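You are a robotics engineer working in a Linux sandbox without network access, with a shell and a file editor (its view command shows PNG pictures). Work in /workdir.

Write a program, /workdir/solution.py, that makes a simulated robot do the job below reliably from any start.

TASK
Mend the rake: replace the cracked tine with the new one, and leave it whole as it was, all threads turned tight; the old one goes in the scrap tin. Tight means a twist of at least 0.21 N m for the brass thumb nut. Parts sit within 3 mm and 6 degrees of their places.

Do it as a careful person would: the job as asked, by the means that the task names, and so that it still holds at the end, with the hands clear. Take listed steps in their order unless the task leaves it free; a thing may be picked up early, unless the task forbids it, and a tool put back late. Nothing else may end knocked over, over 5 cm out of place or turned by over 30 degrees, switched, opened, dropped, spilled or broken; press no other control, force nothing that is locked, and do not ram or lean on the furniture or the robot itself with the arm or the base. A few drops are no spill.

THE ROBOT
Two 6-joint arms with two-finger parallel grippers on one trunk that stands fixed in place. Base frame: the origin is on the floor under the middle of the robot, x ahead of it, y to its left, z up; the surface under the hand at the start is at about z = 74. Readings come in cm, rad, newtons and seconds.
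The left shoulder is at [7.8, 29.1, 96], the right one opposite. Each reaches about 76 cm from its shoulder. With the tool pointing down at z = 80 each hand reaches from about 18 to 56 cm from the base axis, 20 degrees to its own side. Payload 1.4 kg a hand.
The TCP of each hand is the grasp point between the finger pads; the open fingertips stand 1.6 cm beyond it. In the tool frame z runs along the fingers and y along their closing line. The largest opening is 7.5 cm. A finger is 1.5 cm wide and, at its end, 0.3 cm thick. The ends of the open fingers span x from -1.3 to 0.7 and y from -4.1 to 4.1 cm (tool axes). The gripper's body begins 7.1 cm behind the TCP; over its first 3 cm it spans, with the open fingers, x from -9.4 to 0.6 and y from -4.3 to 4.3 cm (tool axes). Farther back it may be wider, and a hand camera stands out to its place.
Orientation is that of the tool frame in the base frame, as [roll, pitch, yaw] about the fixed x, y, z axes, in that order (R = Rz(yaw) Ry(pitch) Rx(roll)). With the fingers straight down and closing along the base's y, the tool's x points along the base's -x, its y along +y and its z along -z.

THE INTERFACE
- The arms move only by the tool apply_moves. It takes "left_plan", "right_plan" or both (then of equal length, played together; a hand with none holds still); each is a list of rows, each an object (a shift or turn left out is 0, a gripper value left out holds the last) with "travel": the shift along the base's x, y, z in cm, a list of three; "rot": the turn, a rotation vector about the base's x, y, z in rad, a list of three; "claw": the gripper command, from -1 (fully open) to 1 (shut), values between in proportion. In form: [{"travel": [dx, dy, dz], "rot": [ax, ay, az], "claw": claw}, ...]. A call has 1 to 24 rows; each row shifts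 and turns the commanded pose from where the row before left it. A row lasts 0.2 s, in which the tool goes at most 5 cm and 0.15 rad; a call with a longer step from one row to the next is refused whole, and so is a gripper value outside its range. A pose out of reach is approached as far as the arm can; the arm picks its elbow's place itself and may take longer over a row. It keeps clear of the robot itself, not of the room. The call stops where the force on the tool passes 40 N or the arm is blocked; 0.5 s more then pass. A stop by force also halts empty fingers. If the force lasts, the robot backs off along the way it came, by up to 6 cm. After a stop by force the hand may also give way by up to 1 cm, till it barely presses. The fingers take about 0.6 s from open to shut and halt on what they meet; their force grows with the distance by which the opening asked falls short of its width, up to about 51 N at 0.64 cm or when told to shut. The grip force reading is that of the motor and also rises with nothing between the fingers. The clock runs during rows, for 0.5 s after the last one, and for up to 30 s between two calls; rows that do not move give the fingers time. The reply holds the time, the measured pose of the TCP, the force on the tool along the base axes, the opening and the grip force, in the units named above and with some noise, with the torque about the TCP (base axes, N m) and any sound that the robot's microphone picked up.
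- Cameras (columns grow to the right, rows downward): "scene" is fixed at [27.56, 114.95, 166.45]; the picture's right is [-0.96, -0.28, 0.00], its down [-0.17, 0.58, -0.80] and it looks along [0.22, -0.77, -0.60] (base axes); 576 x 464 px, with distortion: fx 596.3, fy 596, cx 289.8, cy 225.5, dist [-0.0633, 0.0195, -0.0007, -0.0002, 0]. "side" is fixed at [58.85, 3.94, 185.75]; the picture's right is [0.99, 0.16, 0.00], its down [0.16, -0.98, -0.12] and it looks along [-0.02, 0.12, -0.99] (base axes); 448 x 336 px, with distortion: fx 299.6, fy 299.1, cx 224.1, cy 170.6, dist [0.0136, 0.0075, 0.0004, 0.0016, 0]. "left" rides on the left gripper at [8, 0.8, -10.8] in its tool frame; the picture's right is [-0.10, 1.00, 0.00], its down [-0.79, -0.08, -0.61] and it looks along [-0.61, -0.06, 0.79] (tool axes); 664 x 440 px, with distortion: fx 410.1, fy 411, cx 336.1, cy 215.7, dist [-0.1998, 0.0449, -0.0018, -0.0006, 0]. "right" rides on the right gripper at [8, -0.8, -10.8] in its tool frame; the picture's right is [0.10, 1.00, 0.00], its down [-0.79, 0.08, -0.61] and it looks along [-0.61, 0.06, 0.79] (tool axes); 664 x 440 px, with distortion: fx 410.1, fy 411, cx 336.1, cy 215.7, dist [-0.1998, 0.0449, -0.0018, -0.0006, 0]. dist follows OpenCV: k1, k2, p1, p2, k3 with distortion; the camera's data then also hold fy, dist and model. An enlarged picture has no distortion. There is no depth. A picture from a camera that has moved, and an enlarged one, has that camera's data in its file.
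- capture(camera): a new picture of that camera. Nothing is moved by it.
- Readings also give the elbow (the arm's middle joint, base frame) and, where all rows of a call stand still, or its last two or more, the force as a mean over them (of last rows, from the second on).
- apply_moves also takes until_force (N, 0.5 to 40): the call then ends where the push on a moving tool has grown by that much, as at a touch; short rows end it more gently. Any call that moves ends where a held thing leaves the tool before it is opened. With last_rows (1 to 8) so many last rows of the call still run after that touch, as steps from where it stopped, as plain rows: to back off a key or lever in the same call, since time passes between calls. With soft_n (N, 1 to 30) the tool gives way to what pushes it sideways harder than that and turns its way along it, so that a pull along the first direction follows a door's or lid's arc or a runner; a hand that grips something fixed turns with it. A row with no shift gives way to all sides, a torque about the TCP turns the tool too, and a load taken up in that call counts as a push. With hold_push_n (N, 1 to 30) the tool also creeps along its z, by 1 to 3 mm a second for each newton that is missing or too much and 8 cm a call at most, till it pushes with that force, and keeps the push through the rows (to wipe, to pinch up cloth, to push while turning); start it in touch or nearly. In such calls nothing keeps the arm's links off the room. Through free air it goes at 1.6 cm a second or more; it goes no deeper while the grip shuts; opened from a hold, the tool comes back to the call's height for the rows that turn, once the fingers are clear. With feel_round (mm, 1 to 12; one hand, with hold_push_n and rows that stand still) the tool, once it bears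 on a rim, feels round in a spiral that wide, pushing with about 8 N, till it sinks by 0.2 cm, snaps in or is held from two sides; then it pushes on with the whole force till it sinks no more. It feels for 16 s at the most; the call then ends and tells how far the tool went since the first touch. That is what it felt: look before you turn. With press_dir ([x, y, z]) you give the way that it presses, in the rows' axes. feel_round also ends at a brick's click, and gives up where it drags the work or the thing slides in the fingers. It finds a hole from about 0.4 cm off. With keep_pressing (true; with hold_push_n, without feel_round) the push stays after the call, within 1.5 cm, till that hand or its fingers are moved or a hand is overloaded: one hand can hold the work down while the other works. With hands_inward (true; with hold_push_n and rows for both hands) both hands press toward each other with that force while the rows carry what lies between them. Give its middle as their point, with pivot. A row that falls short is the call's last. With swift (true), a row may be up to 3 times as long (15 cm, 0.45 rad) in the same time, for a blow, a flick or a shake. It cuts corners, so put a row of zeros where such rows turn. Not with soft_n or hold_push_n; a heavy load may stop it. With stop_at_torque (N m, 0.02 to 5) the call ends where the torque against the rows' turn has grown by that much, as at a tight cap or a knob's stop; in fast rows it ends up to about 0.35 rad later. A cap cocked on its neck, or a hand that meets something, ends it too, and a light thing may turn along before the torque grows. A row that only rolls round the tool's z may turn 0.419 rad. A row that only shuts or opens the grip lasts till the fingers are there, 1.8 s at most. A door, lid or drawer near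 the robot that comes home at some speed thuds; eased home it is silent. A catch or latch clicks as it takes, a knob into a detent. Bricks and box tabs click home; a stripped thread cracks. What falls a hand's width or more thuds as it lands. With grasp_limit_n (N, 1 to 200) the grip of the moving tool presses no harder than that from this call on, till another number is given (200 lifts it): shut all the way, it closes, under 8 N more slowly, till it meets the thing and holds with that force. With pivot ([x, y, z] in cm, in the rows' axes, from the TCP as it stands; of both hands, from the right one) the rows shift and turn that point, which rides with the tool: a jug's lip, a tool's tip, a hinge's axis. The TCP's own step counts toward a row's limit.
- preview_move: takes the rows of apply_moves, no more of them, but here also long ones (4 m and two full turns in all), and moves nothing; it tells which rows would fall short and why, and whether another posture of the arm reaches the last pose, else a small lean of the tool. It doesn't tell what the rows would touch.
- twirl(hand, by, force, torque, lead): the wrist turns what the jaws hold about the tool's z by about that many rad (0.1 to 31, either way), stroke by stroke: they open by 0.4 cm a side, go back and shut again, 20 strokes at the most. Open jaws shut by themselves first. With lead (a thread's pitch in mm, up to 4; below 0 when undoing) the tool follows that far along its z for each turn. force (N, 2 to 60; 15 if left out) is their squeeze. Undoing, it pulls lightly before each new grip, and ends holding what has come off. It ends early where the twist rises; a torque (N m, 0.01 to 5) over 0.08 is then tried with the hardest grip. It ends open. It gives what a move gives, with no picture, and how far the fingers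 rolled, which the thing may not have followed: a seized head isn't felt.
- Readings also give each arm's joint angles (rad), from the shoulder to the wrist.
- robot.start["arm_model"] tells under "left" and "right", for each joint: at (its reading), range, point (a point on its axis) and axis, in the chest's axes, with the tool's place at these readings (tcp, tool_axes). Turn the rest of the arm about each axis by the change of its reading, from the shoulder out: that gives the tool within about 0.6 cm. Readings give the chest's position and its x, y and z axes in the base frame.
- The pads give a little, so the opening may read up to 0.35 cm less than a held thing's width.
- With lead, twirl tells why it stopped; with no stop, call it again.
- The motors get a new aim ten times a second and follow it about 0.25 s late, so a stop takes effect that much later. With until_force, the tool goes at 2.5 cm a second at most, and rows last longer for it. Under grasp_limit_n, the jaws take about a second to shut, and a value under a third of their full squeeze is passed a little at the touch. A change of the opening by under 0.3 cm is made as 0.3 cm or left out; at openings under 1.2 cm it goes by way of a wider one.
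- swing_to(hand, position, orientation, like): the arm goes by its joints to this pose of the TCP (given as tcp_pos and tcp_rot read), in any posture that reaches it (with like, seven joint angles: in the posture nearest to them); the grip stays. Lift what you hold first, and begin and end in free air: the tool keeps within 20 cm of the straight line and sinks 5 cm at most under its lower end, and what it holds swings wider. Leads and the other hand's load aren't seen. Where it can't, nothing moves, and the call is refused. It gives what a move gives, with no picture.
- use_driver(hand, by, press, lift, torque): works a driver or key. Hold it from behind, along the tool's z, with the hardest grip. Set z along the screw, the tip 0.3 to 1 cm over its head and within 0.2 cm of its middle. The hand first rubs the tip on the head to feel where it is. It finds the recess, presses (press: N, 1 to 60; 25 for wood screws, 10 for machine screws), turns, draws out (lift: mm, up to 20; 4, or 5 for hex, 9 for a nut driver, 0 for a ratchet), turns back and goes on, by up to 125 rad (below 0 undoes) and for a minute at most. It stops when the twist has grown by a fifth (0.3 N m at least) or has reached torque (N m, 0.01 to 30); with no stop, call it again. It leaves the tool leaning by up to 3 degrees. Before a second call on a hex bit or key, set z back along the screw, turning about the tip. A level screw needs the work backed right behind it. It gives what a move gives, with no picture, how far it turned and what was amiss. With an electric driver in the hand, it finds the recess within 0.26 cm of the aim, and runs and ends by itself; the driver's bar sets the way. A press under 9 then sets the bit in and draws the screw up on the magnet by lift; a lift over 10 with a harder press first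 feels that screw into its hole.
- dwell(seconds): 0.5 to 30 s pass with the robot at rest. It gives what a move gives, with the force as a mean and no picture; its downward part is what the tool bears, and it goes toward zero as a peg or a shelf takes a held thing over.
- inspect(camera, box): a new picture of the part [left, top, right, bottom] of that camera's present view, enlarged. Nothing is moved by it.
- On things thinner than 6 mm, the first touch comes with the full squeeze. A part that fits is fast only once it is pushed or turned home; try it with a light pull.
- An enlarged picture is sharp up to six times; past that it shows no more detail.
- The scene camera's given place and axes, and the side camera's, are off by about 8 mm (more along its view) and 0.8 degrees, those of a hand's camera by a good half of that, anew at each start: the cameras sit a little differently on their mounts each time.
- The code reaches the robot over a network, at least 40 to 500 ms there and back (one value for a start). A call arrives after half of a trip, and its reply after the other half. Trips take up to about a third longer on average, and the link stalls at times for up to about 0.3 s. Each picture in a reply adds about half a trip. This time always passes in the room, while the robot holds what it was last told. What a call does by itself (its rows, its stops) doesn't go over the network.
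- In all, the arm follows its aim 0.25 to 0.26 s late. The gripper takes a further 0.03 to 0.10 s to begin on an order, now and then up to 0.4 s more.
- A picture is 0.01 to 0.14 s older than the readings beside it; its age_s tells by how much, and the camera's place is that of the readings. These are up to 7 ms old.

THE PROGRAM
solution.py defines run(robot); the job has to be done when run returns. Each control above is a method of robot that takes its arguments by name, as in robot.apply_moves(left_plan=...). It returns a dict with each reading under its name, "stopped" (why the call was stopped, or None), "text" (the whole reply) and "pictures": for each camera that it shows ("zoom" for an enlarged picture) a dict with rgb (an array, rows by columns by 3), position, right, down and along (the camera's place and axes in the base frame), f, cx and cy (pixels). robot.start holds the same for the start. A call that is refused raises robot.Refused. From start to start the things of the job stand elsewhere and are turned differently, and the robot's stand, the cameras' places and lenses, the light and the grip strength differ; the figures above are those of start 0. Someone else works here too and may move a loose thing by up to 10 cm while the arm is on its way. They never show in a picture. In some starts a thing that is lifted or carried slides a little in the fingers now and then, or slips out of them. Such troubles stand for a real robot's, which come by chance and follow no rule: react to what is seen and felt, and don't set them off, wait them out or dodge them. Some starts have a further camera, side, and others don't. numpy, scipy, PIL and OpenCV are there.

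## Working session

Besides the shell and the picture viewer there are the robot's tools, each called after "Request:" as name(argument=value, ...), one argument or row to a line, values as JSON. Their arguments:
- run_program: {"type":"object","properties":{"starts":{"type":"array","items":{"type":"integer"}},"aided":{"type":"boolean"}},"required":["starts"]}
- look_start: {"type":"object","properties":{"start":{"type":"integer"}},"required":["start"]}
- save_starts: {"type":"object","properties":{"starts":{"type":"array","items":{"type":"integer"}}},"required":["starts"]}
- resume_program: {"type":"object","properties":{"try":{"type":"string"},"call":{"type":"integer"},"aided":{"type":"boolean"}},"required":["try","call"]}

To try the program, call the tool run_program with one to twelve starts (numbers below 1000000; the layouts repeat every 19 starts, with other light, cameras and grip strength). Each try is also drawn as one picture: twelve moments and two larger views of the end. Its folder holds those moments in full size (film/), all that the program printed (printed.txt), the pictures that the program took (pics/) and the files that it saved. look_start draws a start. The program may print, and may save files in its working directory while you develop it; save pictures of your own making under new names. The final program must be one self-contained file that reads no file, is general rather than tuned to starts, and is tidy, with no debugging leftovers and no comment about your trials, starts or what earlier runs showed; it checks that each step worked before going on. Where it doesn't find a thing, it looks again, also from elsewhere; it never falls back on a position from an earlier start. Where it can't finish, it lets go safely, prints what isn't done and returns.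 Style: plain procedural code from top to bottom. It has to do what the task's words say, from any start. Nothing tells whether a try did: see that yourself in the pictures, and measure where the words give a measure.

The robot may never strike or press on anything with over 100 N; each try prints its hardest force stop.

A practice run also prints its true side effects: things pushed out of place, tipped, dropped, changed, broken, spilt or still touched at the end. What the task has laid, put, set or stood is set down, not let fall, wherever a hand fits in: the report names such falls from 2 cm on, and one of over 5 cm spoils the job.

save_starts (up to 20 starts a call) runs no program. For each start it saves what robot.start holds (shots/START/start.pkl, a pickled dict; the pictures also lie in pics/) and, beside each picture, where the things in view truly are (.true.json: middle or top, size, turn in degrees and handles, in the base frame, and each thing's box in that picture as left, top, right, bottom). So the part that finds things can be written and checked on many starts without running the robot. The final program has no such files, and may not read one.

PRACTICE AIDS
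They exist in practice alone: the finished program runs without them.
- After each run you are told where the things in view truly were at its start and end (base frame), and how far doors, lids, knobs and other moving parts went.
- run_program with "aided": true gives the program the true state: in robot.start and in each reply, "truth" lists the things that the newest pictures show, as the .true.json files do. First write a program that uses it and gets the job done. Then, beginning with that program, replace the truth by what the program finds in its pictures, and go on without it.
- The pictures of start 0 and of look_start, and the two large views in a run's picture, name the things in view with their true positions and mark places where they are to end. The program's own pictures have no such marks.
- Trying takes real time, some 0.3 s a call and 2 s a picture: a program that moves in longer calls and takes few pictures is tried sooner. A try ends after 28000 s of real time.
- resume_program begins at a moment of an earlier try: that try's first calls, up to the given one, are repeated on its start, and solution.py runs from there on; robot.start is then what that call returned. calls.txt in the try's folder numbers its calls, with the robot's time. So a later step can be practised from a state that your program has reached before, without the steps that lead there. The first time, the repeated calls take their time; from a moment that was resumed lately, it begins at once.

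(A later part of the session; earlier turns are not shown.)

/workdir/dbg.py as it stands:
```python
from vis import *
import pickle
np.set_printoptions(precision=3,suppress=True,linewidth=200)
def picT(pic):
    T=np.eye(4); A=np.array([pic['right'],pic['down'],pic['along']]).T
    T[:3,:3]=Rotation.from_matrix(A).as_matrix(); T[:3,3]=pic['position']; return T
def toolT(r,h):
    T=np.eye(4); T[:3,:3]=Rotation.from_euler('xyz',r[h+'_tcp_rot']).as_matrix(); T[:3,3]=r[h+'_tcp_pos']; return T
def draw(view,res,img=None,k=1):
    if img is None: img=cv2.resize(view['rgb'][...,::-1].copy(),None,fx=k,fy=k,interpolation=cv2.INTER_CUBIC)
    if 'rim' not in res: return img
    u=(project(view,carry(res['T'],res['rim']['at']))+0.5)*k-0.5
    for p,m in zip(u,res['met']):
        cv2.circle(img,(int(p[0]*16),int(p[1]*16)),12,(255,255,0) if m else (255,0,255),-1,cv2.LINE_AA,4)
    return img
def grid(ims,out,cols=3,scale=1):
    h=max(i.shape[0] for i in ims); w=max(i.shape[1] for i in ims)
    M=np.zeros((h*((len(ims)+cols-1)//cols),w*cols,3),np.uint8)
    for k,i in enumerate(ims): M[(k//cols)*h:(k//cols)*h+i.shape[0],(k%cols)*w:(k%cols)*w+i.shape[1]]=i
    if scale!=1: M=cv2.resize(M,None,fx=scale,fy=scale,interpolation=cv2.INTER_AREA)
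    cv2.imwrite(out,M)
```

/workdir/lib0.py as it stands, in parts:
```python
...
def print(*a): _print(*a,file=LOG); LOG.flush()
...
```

```bash
cd /workdir && sed -n '/^def run/,$p' runs/011_start0/solution.py | head -80; grep -n "^def " runs/011_start0/solution.py | tail -20; cat runs/011_start0/log.txt | cut -c1-200 | tail -70; python3 -c "
import pickle
s=pickle.load(open('shots/0/start.pkl','rb'))
print(s['arm_model']); print([k for k in s])"
```

```text
def run(robot):
    aided_begin(robot)
    unscrew('right',-10.0)
    unscrew('left',10.0)
    keep()
373:def home_in(hand, T, point=(0, 0, 0), within=0.08, tries=8):
388:def picture(hand, centre=None, zoom=1.0):
402:def camera_pose(pic):
408:def calibrate_camera(hand):
418:def rake_model():
429:def in_the_way(hand, view):
434:def locate(hand, view=None, doubt=0.25):
449:def begin(robot):
463:def log(*a):
466:def note(tag, view, found=None):
476:def truth(name, near):
482:def call(name, **k):
489:def show(hand, tag='', *more):
492:def keep(name='state.pkl'):
495:def aided_begin(robot):
503:def resume(robot, path):
506:def lag(hand):
511:def arc(hand,centre,yaws,rise,lean=20):
516:def unscrew(hand,y):
545:def run(robot):
turned 16 c59 t159 [49.48 -5.45 80.9 ] F [-9.2, -3.2, -1.0] T [-0.01, -0.06, -0.11] w 2.85 31.0 [0.1  0.02 0.02] [-0.07 -0.03 -0.55 -0.06 -0.07 -0.03] ([49.5, -5.0, 79.7], 144.0, 0)
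  pull c60 t161 [49.44 -5.44 80.98] F [-3.5, -0.4, -3.2] T [-0.05, -0.01, -0.09] w 2.85 30.6 0.08 [-0.11 -0.02 -1.46 -0.06 -0.07 -0.03]
turned 17 c63 t171 [49.45 -5.22 81.08] F [8.8, 5.2, 0.5] T [-0.06, 0.02, -0.05] w 2.89 28.5 [ 0.02 -0.06 -0.09] [-0.1   0.2  -0.41  0.2  -0.18  0.14] ([49.5, -5.0, 79.8], -117.0, 0)
  pull c64 t172 [49.41 -5.25 81.07] F [-3.6, -1.5, -3.1] T [0.07, -0.27, -0.02] w 2.89 28.4 -0.01 [-0.14  0.17 -1.41  0.03  0.06  0.01]
turned 18 c67 t182 [49.44 -5.33 81.06] F [-5.7, -1.9, 1.8] T [-0.11, 0.09, -0.13] w 2.89 27.7 [-0.08 -0.03 -0.05] [-0.11  0.09 -0.46  0.18 -0.08 -0.17] ([49.5, -5.0, 79.8], -17.0, 0)
  pull c68 t184 [49.44 -5.34 81.13] F [-5.4, -1.6, -3.8] T [0.01, -0.05, -0.07] w 2.89 27.9 0.07 [-0.11  0.08 -1.38  0.01  0.16 -0.13]
  [12 locate] share 0.81 n 144 x [0.01 0.02 0.07] [-0.   0.1  0.1]
turned 19 c72 t193 [49.39 -5.15 80.94] F [5.0, 2.5, -0.4] T [0.2, -0.11, -0.06] w 2.85 29.8 [ 0.   -0.01 -0.01] [-0.15  0.3  -0.56  0.32  0.06  0.22] ([49.5, -5.0, 79.8], 84.0, 0)
  pull c73 t195 [49.36 -5.33 80.95] F [-6.3, -3.9, -4.8] T [0.15, -0.2, -0.02] w 2.85 29.7 0.01 [-0.18  0.12 -1.54  0.29  0.22  0.27]
  [13 locate] share 0.81 n 146 x [ 0.02 -0.06 -0.03] [-0.  0. -0.]
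turned 20 c77 t204 [49.44 -5.23 81.12] F [5.2, 3.5, 1.1] T [0.01, -0.05, 0.01] w 2.89 28.7 [-0.14 -0.05 -0.17] [-0.09  0.16 -0.44  0.25 -0.17  0.14] ([49.5, -5.0, 79.9], -178.0, 0)
  pull c78 t206 [49.39 -5.27 81.12] F [-4.6, -1.4, -3.8] T [0.02, -0.12, -0.09] w 2.89 28.8 0.0 [-0.14  0.12 -1.43  0.14  0.08  0.12]
  [14 locate] share 0.78 n 141 x [-0.04  0.03 -0.07] [0.  0.1 0. ]
turned 21 c82 t215 [49.46 -5.28 81.05] F [-12.0, -5.0, -0.1] T [0.01, -0.06, -0.06] w 2.89 29.1 [-0.06 -0.1   0.1 ] [-0.11  0.14 -0.62  0.37 -0.15  0.31] ([49.5, -5.1, 79.9], -78.0, 0)
  pull c83 t217 [49.43 -5.31 81.53] F [-0.3, 1.2, -1.2] T [-0.02, -0.04, 0.01] w 2.89 29.5 0.48 [-0.14  0.11 -1.13  0.24  0.16  0.2 ]
low c88 t224 [42.04 -5.32 76.05] F [-2.3, -1.0, 3.2] T [0.0, 0.07, 0.0] w 2.89 29.2 ([42.4, -5.2, 74.9], -147.0, 1)
left c91 t227 [41.84 -5.54 77.92] F [-1.6, -0.9, -1.0] T [0.03, -0.08, -0.02] w 4.48 0.0 ([42.4, -5.2, 74.8], -147.0, 0)
  [17 locate] share 0.90 n 181 x [ 0.15 -0.2   0.01] [-0.3  1.  -0.8]
  [18 locate] share 0.82 n 155 x [-0.07  0.02  0.09] [ 0.1 -0.1 -0. ]
  [19 locate] share 0.89 n 256 x [ 0.03 -0.01 -0.2 ] [ 0.5 -1.2  0.5]
turned 0 c102 t244 [48.78 15.01 80.43] F [-7.3, 3.4, 1.2] T [-0.21, -0.07, -0.15] w 2.89 29.5 [-0.01 -0.07  0.06] [-0.04  0.1   0.18 -0.28 -0.25 -0.05] ([49.5, 15.0, 79.2], 10.0, 0)
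turned 1 c105 t254 [49.06 15.04 80.25] F [0.9, 0.9, 0.7] T [-0.11, 0.04, -0.09] w 2.85 28.5 [0.05 0.04 0.12] [ 0.08  0.03 -0.15 -0.32 -0.15 -0.37] ([49.5, 15.0, 79.2], 107.0, 0)
turned 2 c107 t262 [49.14 15.03 80.4 ] F [3.4, -0.3, 0.7] T [0.1, 0.15, -0.13] w 2.89 29.4 [0.07 0.07 0.03] [ 0.16  0.02 -0.03 -0.21 -0.55 -0.39] ([49.5, 15.0, 79.2], -153.0, 0)
turned 3 c109 t270 [49.06 15.07 80.29] F [-4.8, 2.3, -0.4] T [0.17, -0.03, -0.09] w 2.89 29.1 [ 0.05 -0.01  0.04] [ 0.08  0.06 -0.18 -0.27 -0.27 -0.35] ([49.5, 15.0, 79.3], -54.0, 0)
  [20 locate] share 0.85 n 241 x [-0.01 -0.01  0.01] [ 0.2 -0.3  0.3]
turned 4 c112 t278 [49.07 15.05 80.32] F [-1.6, 1.1, 0.7] T [-0.01, 0.07, -0.1] w 2.85 30.3 [ 0.03 -0.    0.15] [ 0.08  0.02 -0.18 -0.16 -0.38 -0.14] ([49.5, 15.0, 79.3], 45.0, 0)
turned 5 c114 t286 [48.99 15.09 80.27] F [3.9, -1.5, 0.5] T [0.18, -0.08, -0.07] w 2.93 29.6 [-0.06 -0.1   0.18] [-0.    0.06 -0.26 -0.26  0.02 -0.52] ([49.5, 15.0, 79.4], 143.0, 0)
turned 6 c117 t296 [49.07 15.07 80.27] F [-2.8, 2.2, -0.3] T [-0.04, 0.07, -0.11] w 2.93 29.5 [-0.01 -0.07  0.12] [ 0.07 -0.   -0.54 -0.48 -0.16 -0.5 ] ([49.5, 15.0, 79.4], -118.0, 0)
turned 7 c119 t304 [49.09 15.12 80.53] F [-3.9, 2.2, 0.8] T [0.21, -0.1, -0.12] w 2.85 29.2 [ 0.04 -0.05  0.01] [ 0.09  0.05 -0.31 -0.2  -0.04 -0.3 ] ([49.5, 15.0, 79.4], -18.0, 0)
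  [21 locate] share 0.86 n 249 x [-0.02  0.01  0.  ] [-0.  -0.1 -0. ]
turned 8 c122 t312 [49.06 15.06 80.59] F [-1.5, 1.1, -0.5] T [-0.01, 0.0, -0.1] w 2.89 28.8 [-0.05 -0.06  0.03] [ 0.03  0.01 -0.28 -0.37 -0.27 -0.3 ] ([49.5, 15.0, 79.5], 79.0, 0)
turned 9 c124 t320 [49.01 15.03 80.47] F [-2.9, 1.4, 0.2] T [-0.05, -0.06, -0.13] w 2.93 29.6 [-0.1  -0.11  0.07] [-0.02 -0.02 -0.43 -0.37  0.13 -0.53] ([49.5, 15.0, 79.5], 178.0, 0)
turned 10 c126 t329 [49.06 15.02 80.54] F [-7.4, 2.8, 0.4] T [0.06, -0.04, -0.1] w 2.89 28.5 [ 0.01 -0.04  0.08] [ 0.03 -0.03 -0.4  -0.37 -0.16 -0.35] ([49.5, 15.0, 79.5], -82.0, 0)
turned 11 c128 t337 [49.07 15.04 80.53] F [0.6, 0.7, 0.0] T [0.01, 0.08, -0.13] w 2.85 28.5 [0.02 0.06 0.12] [ 0.04 -0.01 -0.44 -0.26 -0.16 -0.21] ([49.5, 15.0, 79.6], 16.0, 0)
  [22 locate] share 0.84 n 246 x [ 0.02  0.02 -0.  ] [-0.1 -0.1 -0. ]
turned 12 c131 t345 [49.02 15.03 80.48] F [0.6, 0.1, 0.1] T [-0.04, 0.04, -0.06] w 2.93 29.0 [ 0.02 -0.11  0.16] [ 0.01 -0.   -0.53 -0.26 -0.27 -0.43] ([49.5, 15.0, 79.6], 115.0, 0)
turned 13 c133 t354 [49.13 15.21 80.62] F [6.4, -3.0, -0.5] T [0.15, 0.04, -0.12] w 2.89 29.1 [-0.07  0.    0.21] [ 0.12  0.18 -0.43 -0.26 -0.16 -0.21] ([49.5, 15.0, 79.6], -145.0, 0)
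turned 14 c136 t363 [49.06 15.05 80.72] F [2.9, -0.6, 0.0] T [0.16, 0.13, -0.1] w 2.85 30.8 [ 0.03 -0.01  0.14] [ 0.06  0.04 -0.72  0.02 -0.2  -0.58] ([49.5, 15.0, 79.7], -47.0, 0)
turned 15 c138 t371 [49.04 15.02 80.75] F [0.1, 1.3, -0.3] T [-0.11, 0.06, -0.1] w 2.89 27.7 [ 0.   -0.    0.01] [ 0.04  0.01 -0.73 -0.14 -0.2   0.  ] ([49.5, 15.0, 79.7], 50.0, 0)
  [23 locate] share 0.85 n 255 x [ 0.02  0.03 -0.02] [-0.   0.1 -0. ]
turned 16 c141 t379 [49.1  15.03 80.95] F [-5.3, 2.2, 0.1] T [0.11, -0.09, -0.1] w 2.89 28.6 [ 0.04  0.06 -0.06] [ 0.11  0.05 -0.57 -0.19 -0.31 -0.25] ([49.5, 15.0, 79.7], 149.0, 0)
  pull c142 t381 [49.11 15.02 81.  ] F [-2.7, 0.8, -4.7] T [-0.07, -0.06, -0.05] w 2.89 28.8 0.05 [ 0.12  0.04 -1.51 -0.19 -0.31 -0.25]
turned 17 c145 t390 [49.09 14.98 80.77] F [-6.0, 4.0, 0.1] T [-0.03, -0.1, -0.13] w 2.89 29.8 [ 0.04  0.08 -0.05] [ 0.1   0.   -0.79  0.02 -0.2  -0.18] ([49.5, 15.0, 79.8], -111.0, 0)
  pull c146 t392 [49.1  15.02 80.82] F [0.5, 0.4, -3.9] T [0.0, -0.01, -0.05] w 2.89 29.6 0.05 [ 0.11  0.04 -1.73  0.02 -0.2  -0.06]
turned 18 c149 t401 [48.98 15.   80.89] F [-3.6, 2.6, 0.0] T [-0.13, 0.04, -0.1] w 2.85 28.9 [ 0.08  0.01 -0.02] [-0.01  0.02 -0.7  -0.14  0.09 -0.23] ([49.5, 15.0, 79.8], -13.0, 0)
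  pull c150 t403 [48.99 15.03 80.98] F [3.9, -1.1, -7.3] T [-0.06, 0.03, -0.07] w 2.85 29.3 0.09 [-0.    0.05 -1.6  -0.25  0.09 -0.15]
  [24 locate] share 0.83 n 248 x [0.   0.01 0.01] [-0.  -0.1 -0. ]
turned 19 c154 t412 [49.09 14.97 80.97] F [-0.5, 1.2, 0.5] T [-0.02, 0.07, -0.11] w 2.89 29.2 [0.11 0.03 0.04] [ 0.1   0.   -0.66 -0.19 -0.31 -0.3 ] ([49.5, 15.0, 79.8], 85.0, 0)
  pull c155 t414 [49.09 14.98 81.01] F [0.5, 0.8, -4.4] T [-0.05, -0.09, -0.04] w 2.89 29.0 0.04 [ 0.1   0.01 -1.61 -0.08 -0.09 -0.21]
  [25 locate] share 0.85 n 252 x [ 0.   -0.01 -0.01] [-0.   0.1  0. ]
turned 20 c159 t424 [49.05 15.03 80.95] F [-4.7, 1.7, 0.0] T [0.23, 0.01, -0.13] w 2.89 28.8 [0.08 0.03 0.11] [ 0.07  0.04 -0.71 -0.25 -0.2  -0.44] ([49.5, 15.0, 79.9], -175.0, 0)
  pull c160 t426 [49.06 15.04 80.99] F [0.1, -0.2, -3.8] T [0.06, 0.12, -0.04] w 2.89 28.9 0.04 [ 0.08  0.05 -1.66 -0.25 -0.2  -0.32]
  [26 locate] share 0.79 n 231 x [-0.01 -0.05  0.04] [ 0.1 -0.1 -0.1]
turned 21 c164 t435 [49.03 15.07 80.95] F [5.2, -1.2, 0.5] T [-0.08, 0.05, -0.06] w 2.85 30.1 [ 0.06 -0.05  0.05] [ 0.03  0.04 -0.71 -0.36 -0.2  -0.07] ([49.5, 15.0, 79.9], -76.0, 1)
  pull c165 t437 [48.95 15.1  81.19] F [0.5, -0.2, -2.1] T [-0.07, -0.03, -0.03] w 2.85 30.5 0.24 [-0.05  0.07 -1.46 -0.25  0.2  -0.15]
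  [27 locate] share 0.80 n 237 x [-0.02  0.03 -0.03] [-0.1 -0.2  0. ]
turned 22 c169 t446 [48.99 15.01 80.82] F [-2.3, 1.8, 0.5] T [-0.06, -0.03, -0.08] w 2.93 29.4 [-0.   -0.07  0.23] [-0.03  0.01 -0.9  -0.08 -0.14 -0.21] ([49.5, 15.0, 80.0], 24.0, 1)
  pull c170 t448 [48.98 15.03 81.22] F [-0.2, 0.3, -1.0] T [-0.05, -0.06, -0.04] w 2.93 30.1 0.4 [-0.04  0.03 -1.49  0.03  0.31 -0.18]
  [28 locate] share 0.84 n 248 x [ 0.02  0.01 -0.03] [-0.1 -0.1 -0. ]
turned 23 c174 t457 [49.1  15.05 80.99] F [1.7, -0.8, 1.2] T [-0.01, -0.04, -0.08] w 2.89 29.2 [ 0.01 -0.03  0.17] [ 0.1   0.06 -0.8  -0.25 -0.2  -0.26] ([49.5, 15.0, 79.9], 129.0, 1)
  pull c175 t459 [48.99 15.05 81.26] F [0.5, -0.5, -1.3] T [-0.03, -0.1, -0.06] w 2.89 29.2 0.27 [-0.01  0.06 -1.52  0.02  0.2   0.17]
  [29 locate] share 0.70 n 209 x [ 0.02 -0.01  0.07] [ 0.3  0.5 -0. ]
turned 24 c181 t471 [48.92 15.09 81.49] F [0.5, 0.6, 0.1] T [-0.09, 0.06, -0.04] w 2.89 28.8 [ 0.09 -0.15  0.03] [-0.11  0.03 -0.95 -0.25  0.21  0.01] ([49.5, 15.0, 80.1], -130.0, 1)
  pull c182 t473 [48.73 15.16 81.86] F [0.6, -1.0, -2.0] T [0.0, -0.01, -0.04] w 2.89 28.4 0.37 [-0.3   0.1  -1.57 -0.03  0.84  0.08]
  [30 locate] share 0.78 n 236 x [ 0.01  0.02 -0.17] [-0.6 -0.9  0.1]
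turned 25 c187 t483 [49.18 15.02 81.23] F [-1.1, 1.1, 0.0] T [0.01, -0.04, -0.29] w 2.89 28.6 [-0.05 -0.01  0.01] [ 0.15 -0.03 -0.94 -0.28 -0.57 -1.37] ([49.5, 15.0, 79.9], -128.0, 0)
  pull c188 t485 [49.11 15.03 81.77] F [0.3, 0.9, -0.9] T [-0.07, -0.08, -0.08] w 2.89 28.3 0.54 [ 0.08 -0.02 -1.39 -0.23  0.11 -0.43]
low c193 t491 [41.99 15.3  76.07] F [-1.8, 1.6, 6.8] T [-0.06, 0.0, -0.05] w 2.89 27.6 ([42.3, 15.1, 74.9], -156.0, 0)
left c196 t493 [41.76 15.39 77.73] F [-0.1, 1.6, -1.9] T [-0.02, -0.05, -0.04] w 4.48 0.1 ([42.3, 15.1, 74.8], -156.0, 0)
KEEP state.pkl at call 197
{'left': {'at': [0.46216, 0.13963, 0.00017, 1.68965, 1.32977, 1.57638, 0.45972], 'range': [[-2.58309, 3.01942], [-1.53589, 2.05949], [0.0, 0.0], [0.03491, 3.05433], [-1.53589, 1.53589], [0.03491, 3.10669], [-2.05949, 2.05949]], 'point': [[6.0, 30.0, -4.09], [7.79, 29.11, 0.0], [7.79, 29.11, 0.0], [11.08, 27.47, 26.14], [33.65, 16.22, 25.68], [37.07, 14.52, 18.21], [33.49, 16.33, 14.75]], 'axis': [[0.0, 0.0, -1.0], [0.4459, 0.8951, 0.0], [0.0, 0.0, 0.0], [0.4459, 0.8951, 0.0], [0.4459, 0.8951, 0.0], [0.895, -0.4458, -0.0174], [0.013, -0.0127, 0.9998]], 'slides': [False, False, False, False, False, False, False], 'tcp': [28.92, 16.5, 1.71], 'tool_axes': [[-0.9999, 0.0023, 0.0131], [0.0025, 0.9999, 0.0127], [-0.013, 0.0127, -0.9998]]}, 'right': {'at': [0.73635, 0.22742, 0.0, 1.58406, 1.33029, 1.57429, 0.73339], 'range': [[-2.58309, 3.01942], [-1.53589, 2.05949], [0.0, 0.0], [0.03491, 3.05433], [-1.53589, 1.53589], [0.03491, 3.10669], [-2.05949, 2.05949]], 'point': [[6.0, -30.0, -4.09], [7.48, -28.65, 0.0], [7.48, -28.65, 0.0], [11.89, -24.66, 25.72], [30.58, -7.72, 25.71], [33.51, -5.07, 18.31], [30.59, -7.73, 14.78]], 'axis': [[0.0, 0.0, 1.0], [-0.6716, 0.7409, 0.0], [0.0, 0.0, 0.0], [-0.6716, 0.7409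, 0.0], [-0.6716, 0.7409, 0.0], [-0.7409, -0.6716, 0.0], [0.0024, -0.0026, -1.0]], 'slides': [False, False, False, False, False, False, False], 'tcp': [26.22, -7.78, 1.67], 'tool_axes': [[-1.0, -0.003, -0.0024], [-0.003, 1.0, -0.0026], [0.0024, -0.0026, -1.0]]}}
['stopped', 'text', 'time_s', 'left_tcp_pos', 'left_tcp_rot', 'left_contact_force', 'left_torque', 'left_grip_width', 'left_finger_force', 'left_joint angles', 'left_elbow', 'right_tcp_pos', 'right_tcp_rot', 'right_contact_force', 'right_torque', 'right_grip_width', 'right_finger_force', 'right_joint angles', 'right_elbow', 'chest position', 'chest axes', 'pictures', 'arm_model']
```

View /workdir/start0/pics/000_scene.png

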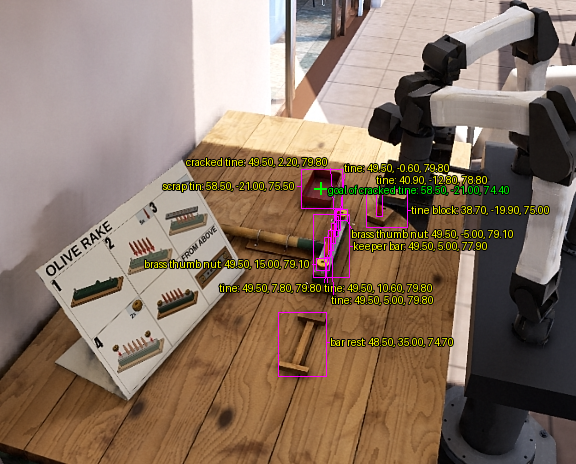

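```bash
cd /workdir && ls runs runs/014_start0 v | head -120; cat runs/014_start0/log.txt | cut -c1-260; cat mont.py bundle.py
```

```text
runs:
002_start2
003_start0
004_start8
005_start0
005_start11
005_start14
005_start3
005_start5
005_start9
006_start0
007_start0
008_start0
009_start0
010_start0
011_start0
012_start0
013_start0
014_start0

runs/014_start0:
calls.txt
film
film.png
log.txt
n001_locate.jpg
n002_locate.jpg
n003_locate.jpg
n004_bar0.jpg
n005_bar.jpg
n006_bar.jpg
n007_bar.jpg
n008_bar.jpg
n009_bar.jpg
n010_bar.jpg
n011_locate.jpg
n012_locate.jpg
n013_head.jpg
n014_stud.jpg
n015_tine.jpg
n016_locate.jpg
n017_locate.jpg
n018_old0.jpg
n019_old1.jpg
n020_locate.jpg
n021_old.jpg
n022_old.jpg
n023_old.jpg
n024_old.jpg
n025_old.jpg
n026_peg.jpg
pics
printed.txt
shots.pkl
solution.py
state.pkl

v:
a.jpg
a.png
b.png
m_left0.png
m_left1.png
m_right0.png
m_right1.png
m_scene0.png
m_scene1.png
m_side0.png
m_side1.png
lag [ 0.13  0.12  0.47  0.08 -0.7   0.51]
  [1 locate] share 0.75 n 120 x [-0.06 -0.04  0.2 ] [-0.1  1.8 -0.3]
  [2 locate] share 0.74 n 117 x [0.04 0.04 0.05] [0. 0. 0.]
  [3 locate] share 0.87 n 145 x [0.03 0.09 0.18] [ 0.1 -0.2  0.3]
at c13 t512 [49.49  5.4  79.01] F [-2.9, 0.1, -0.1] T [-0.04, -0.02, -0.03] w 4.98 0.1 [ 0.01 -0.01 -0.03] [-0.09 -0.11  0.06 -0.21 -0.09  0.05]
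grip c14 t513 [49.5   5.42 79.01] F [-9.4, 4.1, 0.5] T [-0.04, -0.03, 0.01] w 3.15 50.7 [-0.08 -0.09  0.06 -0.09 -0.03 -0.03]
up c17 t515 [49.32  5.43 79.79] F [9.3, -4.9, -2.9] T [0.02, -0.03, 0.02] w 3.15 51.4 [-0.26 -0.08 -1.16  0.17  0.58 -0.17] ([49.4, 5.1, 78.6], -90.0, 1) [([49.5, 10.6, 79.8], -90.0, 0), ([49.5, 7.8, 79.8], -90.0, 0), ([49.5, 5.0, 79.8], -90.0, 0), ([40.9, -12
up c19 t517 [49.17  5.75 81.77] F [-0.9, 0.5, -2.8] T [0.0, 0.01, 0.03] w 3.15 51.1 [-0.41  0.24 -1.18  0.54  1.25 -0.03] ([49.2, 5.3, 80.6], -90.0, 2) [([49.3, 10.8, 79.9], -89.0, 5), ([49.3, 8.0, 79.9], -90.0, 5), ([49.3, 5.2, 79.9], -90.0, 5), ([40.9, -12.8
   call 20 apply_moves stopped: stopped in row 5 (left hand): the held thing left the tool; the commanded pose is now the measured one ['stopped in row 5 (left hand): the held thing left the tool; the commanded pose is now the measured one']
up c21 t520 [49.23  5.71 83.76] F [0.4, -0.4, 1.0] T [0.02, -0.01, 0.01] w 0.68 50.8 [ 0.  0.  0. -0.  0. -0.] ([49.4, 5.0, 77.9], -90.0, 2) [([49.5, 10.6, 79.8], -89.0, 0), ([49.5, 7.8, 79.8], -91.0, 0), ([49.4, 5.0, 79.9], -91.0, 2), ([40.9, -12.8, 78.8], -1
up c23 t521 [49.14  5.74 84.97] F [0.6, -0.2, -1.0] T [-0.01, -0.05, -0.02] w 0.46 51.1 [-0.09  0.03 -0.79  0.2   0.66 -0.15] ([49.4, 5.0, 78.0], -90.0, 3) [([49.5, 10.6, 79.8], -89.0, 0), ([49.5, 7.8, 79.8], -91.0, 0), ([49.3, 5.0, 79.9], -90.0, 3), ([40.9, -
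up c25 t523 [49.11  5.77 86.72] F [0.6, -0.5, -3.3] T [-0.04, 0.0, 0.02] w 0.46 51.2 [-0.12  0.06 -1.04  0.31  0.78 -0.07] ([49.4, 5.1, 79.7], -90.0, 3) [([49.4, 10.6, 79.8], -89.0, 0), ([49.4, 7.8, 79.8], -91.0, 0), ([49.3, 5.0, 81.6], -90.0, 3), ([40.9, -12.
   call 26 apply_moves stopped: stopped in row 10 (left hand): the force on the tool passed its limit at 40 N (the readings are from after the stop); the commanded pose is now the measured one ['stops so far: 1, the hardest at 40 N', 'stopped in row 10 (left h
park c27 t526 [45.62 11.97 87.45] F [-7.4, -1.6, -0.8] T [0.39, -0.17, 0.07] w 0.42 51.3 [ 0.  0.  0. -0.  0. -0.] ([45.6, 7.0, 82.5], -88.0, 37)
   call 28 apply_moves stopped: None ['stops so far: 1, the hardest at 40 N']
  [11 locate] share 0.39 n 103 x [-0.2   0.23  0.32] [-0.3 -0.5 -0.6]
  [12 locate] share 0.38 n 99 x [-0.12  0.21  0.3 ] [-0.2 -0.3 -0.5]
   call 34 apply_moves stopped: None ['stops so far: 1, the hardest at 40 N']
   call 35 apply_moves stopped: None ['stops so far: 1, the hardest at 40 N']
  [16 locate] share 0.39 n 113 x [ 0.05 -0.17  0.37] [-0.6 -0.5 -1.4]
   call 37 apply_moves stopped: None ['stops so far: 1, the hardest at 40 N']
   call 38 apply_moves stopped: None ['stops so far: 1, the hardest at 40 N']
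   call 39 apply_moves stopped: None ['stops so far: 1, the hardest at 40 N']
   call 40 apply_moves stopped: None ['stops so far: 1, the hardest at 40 N']
   call 41 apply_moves stopped: None ['stops so far: 1, the hardest at 40 N']
   call 42 apply_moves stopped: None ['stops so far: 1, the hardest at 40 N']
   call 43 apply_moves stopped: None ['stops so far: 1, the hardest at 40 N']
   call 44 apply_moves stopped: None ['stops so far: 1, the hardest at 40 N']
   call 45 apply_moves stopped: stopped in row 5 (right hand): the force on the tool passed its limit at 55 N (the readings are from after the stop); the commanded pose is now the measured one ['stops so far: 2, the hardest at 55 N', 'stopped in row 5 (right h
  [17 locate] share 0.42 n 144 x [-0.1  -0.04  0.54] [-0.5 -0.4 -1.5]
   call 47 apply_moves stopped: None ['stops so far: 2, the hardest at 55 N']
   call 48 apply_moves stopped: None ['stops so far: 2, the hardest at 55 N']
   call 49 apply_moves stopped: None ['stops so far: 2, the hardest at 55 N']
   call 50 apply_moves stopped: None ['stops so far: 2, the hardest at 55 N']
   call 51 apply_moves stopped: None ['stops so far: 2, the hardest at 55 N']
   call 52 apply_moves stopped: None ['stops so far: 2, the hardest at 55 N']
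   call 53 apply_moves stopped: None ['stops so far: 2, the hardest at 55 N']
   call 54 apply_moves stopped: None ['stops so far: 2, the hardest at 55 N']
at c54 t562 [48.97  3.68 81.67] F [-1.7, 2.4, 2.3] T [0.0, 0.0, 0.02] w 2.66 0.1 [-0.12 -1.55 -0.21] [ 0.07  2.05  1.42  3.71 -1.72  2.39]
   call 56 apply_moves stopped: None ['stops so far: 2, the hardest at 55 N']
grip c56 t563 [49.2   2.45 81.21] F [-0.5, 0.3, 1.2] T [0.03, 0.06, 0.02] w 0.0 40.1 [ 0.3   0.82  0.96  1.74 -1.31  0.68] [([50.0, 1.7, 80.0], -106.0, 11)]
  [20 locate] share 0.38 n 133 x [-0.15 -0.1   0.49] [-0.6 -0.4 -1.4]
   call 59 apply_moves stopped: None ['stops so far: 2, the hardest at 55 N']
up c60 t565 [49.17  2.44 81.31] F [-0.4, 0.7, -1.3] T [0.02, -0.09, 0.01] w 0.0 39.5 [ 0.27  0.81  0.26  1.71 -0.97  0.67] [([49.9, 1.7, 80.0], -105.0, 10)]
   call 61 apply_moves stopped: None ['stops so far: 2, the hardest at 55 N']
up c62 t566 [48.91  2.39 81.49] F [0.3, 2.0, -2.7] T [0.04, -0.07, -0.04] w 0.0 39.1 [ 0.01  0.76 -0.36  1.35 -0.13  0.77] [([49.8, 1.7, 80.0], -105.0, 9)]
   call 63 apply_moves stopped: None ['stops so far: 2, the hardest at 55 N']
up c64 t568 [48.65  2.19 82.12] F [0.8, 1.5, -1.3] T [0.05, 0.02, 0.08] w 0.0 38.9 [-0.25  0.56 -0.53  0.87  0.52  0.91] [([49.7, 1.6, 80.1], -105.0, 10)]
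   call 65 apply_moves stopped: None ['stops so far: 2, the hardest at 55 N']
up c66 t569 [48.68  2.04 82.9 ] F [-0.4, 1.6, -1.7] T [0.09, 0.03, 0.11] w 0.0 39.9 [-0.22  0.41 -0.55  0.67  0.61  0.75] [([49.7, 1.6, 80.1], -106.0, 11)]
   call 67 apply_moves stopped: None ['stops so far: 2, the hardest at 55 N']
up c68 t570 [48.77  1.91 83.76] F [0.1, 0.6, -1.3] T [0.11, -0.02, 0.01] w 0.0 39.3 [-0.13  0.28 -0.49  0.43  0.36  0.51] [([49.7, 1.6, 80.1], -105.0, 11)]
KEEP state.pkl at call 69
import sys
from PIL import Image, ImageDraw
def mont(files,out,cols=3,scale=1.0):
    ims=[Image.open(f).convert('RGB') for f in files]
    w=int(max(i.size[0] for i in ims)*scale); h=int(max(i.size[1] for i in ims)*scale)
    rows=(len(ims)+cols-1)//cols
    M=Image.new('RGB',(w*cols,h*rows))
    for k,(im,f) in enumerate(zip(ims,files)):
        if scale!=1: im=im.resize((int(im.size[0]*scale),int(im.size[1]*scale)),Image.LANCZOS)
        ImageDraw.Draw(im).text((3,3),'/'.join(f.split('/')[-3::2]),fill=(255,255,0))
        M.paste(im,((k%cols)*w,(k//cols)*h))
    M.save(out)
if __name__=='__main__':
    mont(sys.argv[4:],sys.argv[1],int(sys.argv[2]),float(sys.argv[3]))
from dbg import *
def bind(S,rim):
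    """vertex indices + fraction of each outline sample"""
    out=np.zeros((len(rim['at']),3))
    for n in np.unique(rim['part']):
        s=S[n]; k=np.flatnonzero(rim['part']==n); a,b=s['ends'][:,0],s['ends'][:,1]
        d=rim['at'][k][:,None]-a; t=np.clip((d*(b-a)).sum(2)/((b-a)**2).sum(1),0,1)
        e=np.linalg.norm(d-t[...,None]*(b-a),axis=2).argmin(1)
        off=sum(len(x['points']) for x in S[:n])
        ia=np.linalg.norm(a[e][:,None]-s['points'],axis=2).argmin(1); ib=np.linalg.norm(b[e][:,None]-s['points'],axis=2).argmin(1)
        out[k]=np.c_[ia+off,ib+off,t[np.arange(len(k)),e]]
    return out
def bundle(P,sig,groups,iters=5,reach=0.1,verbose=True):
    """groups: list of dict(T, T0, slack, about, shots=[(view, model_fn, others)]) sharing a body pose"""
    keys=list(sig); P=dict(P); P0=dict(P)
    for it in range(iters):
        cache={}
        def model(fn):
            if fn not in cache:
                S=fn(P); V=np.vstack([s['points'] for s in S])
                dV=[(np.vstack([s['points'] for s in fn({**P,k:P[k]+1e-3})])-V)/1e-3 for k in keys]
                cache[fn]=S,np.array(dV)
            return cache[fn]
        H=np.diag([1/sig[k]**2 for k in keys]); g=np.array([(P0[k]-P[k])/sig[k]**2 for k in keys]); keep=[]; rms=[]
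        for G in groups:
            Hp=np.diag(1/np.square(G['slack'])); D=G['T']@inv(G['T0']); x=np.r_[carry(D,G['about'])-G['about'],turn_of(D)]
            gp=-Hp@x; B=np.zeros((6,len(keys)))
            for view,fn,others in G['shots']:
                S,dV=model(fn); rim=outline(view,S,G['T'],others)
                if len(rim['at'])<10: continue
                X=carry(G['T'],rim['at']); u=project(view,X)
                scale=view['f'][0]/np.median(np.linalg.norm(X-view['T'][:3,3],axis=1))
                rc=max(4,int(scale*reach*(1.6 if it<iters/2 else 1)))
                off,tr=find_edges(view,u,rim,rc)
                Jx=np.stack([((project(view,X+1e-3*e)-u)*rim['normal']).sum(1)/1e-3 for e in np.eye(3)],1)
                Jp=np.c_[Jx,np.cross(X-G['about']-x[:3],Jx)]
                bd=bind(S,rim); ia,ib,t=bd[:,0].astype(int),bd[:,1].astype(int),bd[:,2:]
                Jk=np.einsum('knc,nc->nk',dV[:,ia]*(1-t)+dV[:,ib]*t,Jx@G['T'][:3,:3])
                tol=max(0.8,rc/(2 if it<iters/2 else 4)); w=rim['weight']*tr/(1+(off/tol)**2)/(2*tol)**2
                Hp+=Jp.T@(Jp*w[:,None]); gp+=Jp.T@(w*off); B+=Jp.T@(Jk*w[:,None]); H+=Jk.T@(Jk*w[:,None]); g+=Jk.T@(w*off)
                rms.append(np.median(np.abs(off[tr>0.3]))/scale)
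            Hi=np.linalg.inv(Hp); H-=B.T@Hi@B; g-=B.T@Hi@gp; keep.append((G,Hi,gp,B,x))
        dk=np.linalg.solve(H,g)
        for k,d in zip(keys,dk): P[k]+=d
        for G,Hi,gp,B,x in keep: G['x']=x+Hi@(gp-B@dk); G['T']=nudged(G['T0'],G['x'],G['about'])
        if verbose: print(it,'med miss cm',round(np.nanmedian(rms),4))
    sd=np.sqrt(np.diag(np.linalg.inv(H)))
    print({k:(round(float(P[k]),3),round(float(s),3)) for k,s in zip(keys,sd)})
    return P
```

```bash
cd /workdir && sed -n 511,545p runs/011_start0/solution.py; R=runs/014_start0; python3 mont.py v/a.jpg 3 0.75 $R/n004_bar0.jpg $R/n006_bar.jpg $R/n013_head.jpg $R/n014_stud.jpg $R/n015_tine.jpg $R/n026_peg.jpg; python3 -c "
import json
for t in json.load(open('shots/0/pics/000_side.true.json'))[:20] if isinstance(json.load(open('shots/0/pics/000_side.true.json')),list) else json.load(open('shots/0/pics/000_side.true.json')).items(): print(t)" | cut -c1-900 | head -20
```

```text
def arc(hand,centre,yaws,rise,lean=20):
    n=int(abs(yaws[1]-yaws[0])/7.2)+2
    Ts=[as_read(hand,grasp_pose(centre+z*UP,y,lean,NUT_PAD)) for y,z in zip(np.linspace(*yaws,n),np.linspace(0,rise,n))]
    return [r for A,B in zip(Ts,Ts[1:]) for r in rows_between(A,B,turn=0.15)]

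def unscrew(hand,y):
    c=carry(S['rake'],(0,y,5.5)); pad=NUT_PAD
    y0,y1=(0,100) if hand=='right' else (-100,0)
    P=lambda y:grasp_pose(c,y,20,pad)
    G=P(y0)
    move(hand,raised(G,8)); locate(hand,doubt=0.5); set_opening(hand,3.8)
    move(hand,raised(G,2)); locate(hand); home_in(hand,raised(G,2),pad,0.15)
    move(hand,G,step=0.6)
    lead=0.125*(y1-y0)/360
    for k in range(45):
        ok=home_in(hand,P(y0),pad,0.2,3); m=miss(hand,P(y0),pad)
        play(hand,[{'claw':1.0}]+arc(hand,c,(y0,y1),lead),grasp_limit_n=30); c[2]+=lead; S['nuts'][y]+=lead
        if k%4==0 or k>18: locate(hand)
        show(hand,'turned %d'%k,m,lag(hand),truth('brass thumb nut',c))
        if k>=16:
            z=tool(hand)[2,3]
            play(hand,[{'travel':[0,0,0.33]}]*3+[{}]*2); show(hand,'  pull',round(tool(hand)[2,3]-z,2),lag(hand))
            if tool(hand)[2,3]-z>0.45: break
            play(hand,[{'travel':[0,0,-0.33]}]*3)
        play(hand,[{'claw':claw(3.8)}]+arc(hand,c,(y1,y0),0)+[{}])
    S['nuts'].pop(y)
    move(hand,raised(P(y1),2.5))
    q=c+[-7,0,0]; yaw=-30*SIDE[hand]
    move(hand,raised(P(yaw),2.5),raised(grasp_pose(q,yaw,20,pad),2.5)); note('held',picture(hand,carry(tool(hand),pad),3))
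    q[2]=74+1.2
    move(hand,grasp_pose(q,yaw,20,pad),step=1); home_in(hand,grasp_pose(q,yaw,20,pad),pad,0.1,4); picture(hand); show(hand,'low',truth('brass thumb nut',q))
    set_opening(hand,4.5); move(hand,raised(tool(hand),3)); note('set',picture(hand,q,2.5)); show(hand,'left',truth('brass thumb nut',q))
    move(hand,raised(tool(hand),10),frame((33, 26*SIDE[hand], 93)) @ attitude(-15*SIDE[hand], 10))

def run(robot):
('time_s', 0.0)
('things', [{'name': 'tine', 'centre': [49.5, 10.6, 79.8], 'size': [1.9, 1.9, 8.0], 'yaw': -90.0, 'tilt': 0, 'foot_top_z': [75.8, 83.8]}, {'name': 'tine', 'centre': [49.5, 7.8, 79.8], 'size': [1.9, 1.9, 8.0], 'yaw': -90.0, 'tilt': 0, 'foot_top_z': [75.8, 83.8]}, {'name': 'tine', 'centre': [49.5, 5.0, 79.8], 'size': [1.9, 1.9, 8.0], 'yaw': -90.0, 'tilt': 0, 'foot_top_z': [75.8, 83.8]}, {'name': 'tine', 'centre': [40.9, -12.8, 78.8], 'size': [1.9, 1.9, 8.0], 'yaw': -108.0, 'tilt': 0, 'foot_top_z': [74.8, 82.8], 'box': [164, 240, 172, 246]}, {'name': 'tine', 'centre': [49.5, -0.6, 79.8], 'size': [1.9, 1.9, 8.0], 'yaw': -90.0, 'tilt': 0, 'foot_top_z': [75.8, 83.8]}, {'name': 'keeper bar', 'centre': [49.5, 5.0, 77.9], 'size': [24.0, 3.2, 0.8], 'yaw': -90.0, 'tilt': 0, 'foot_top_z': [77.5, 78.3], 'box': [190, 165, 209, 232]}, {'name': 'brass thumb nut', 'centre': [49.5, 15.0, 79.1], 'size': [3
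```

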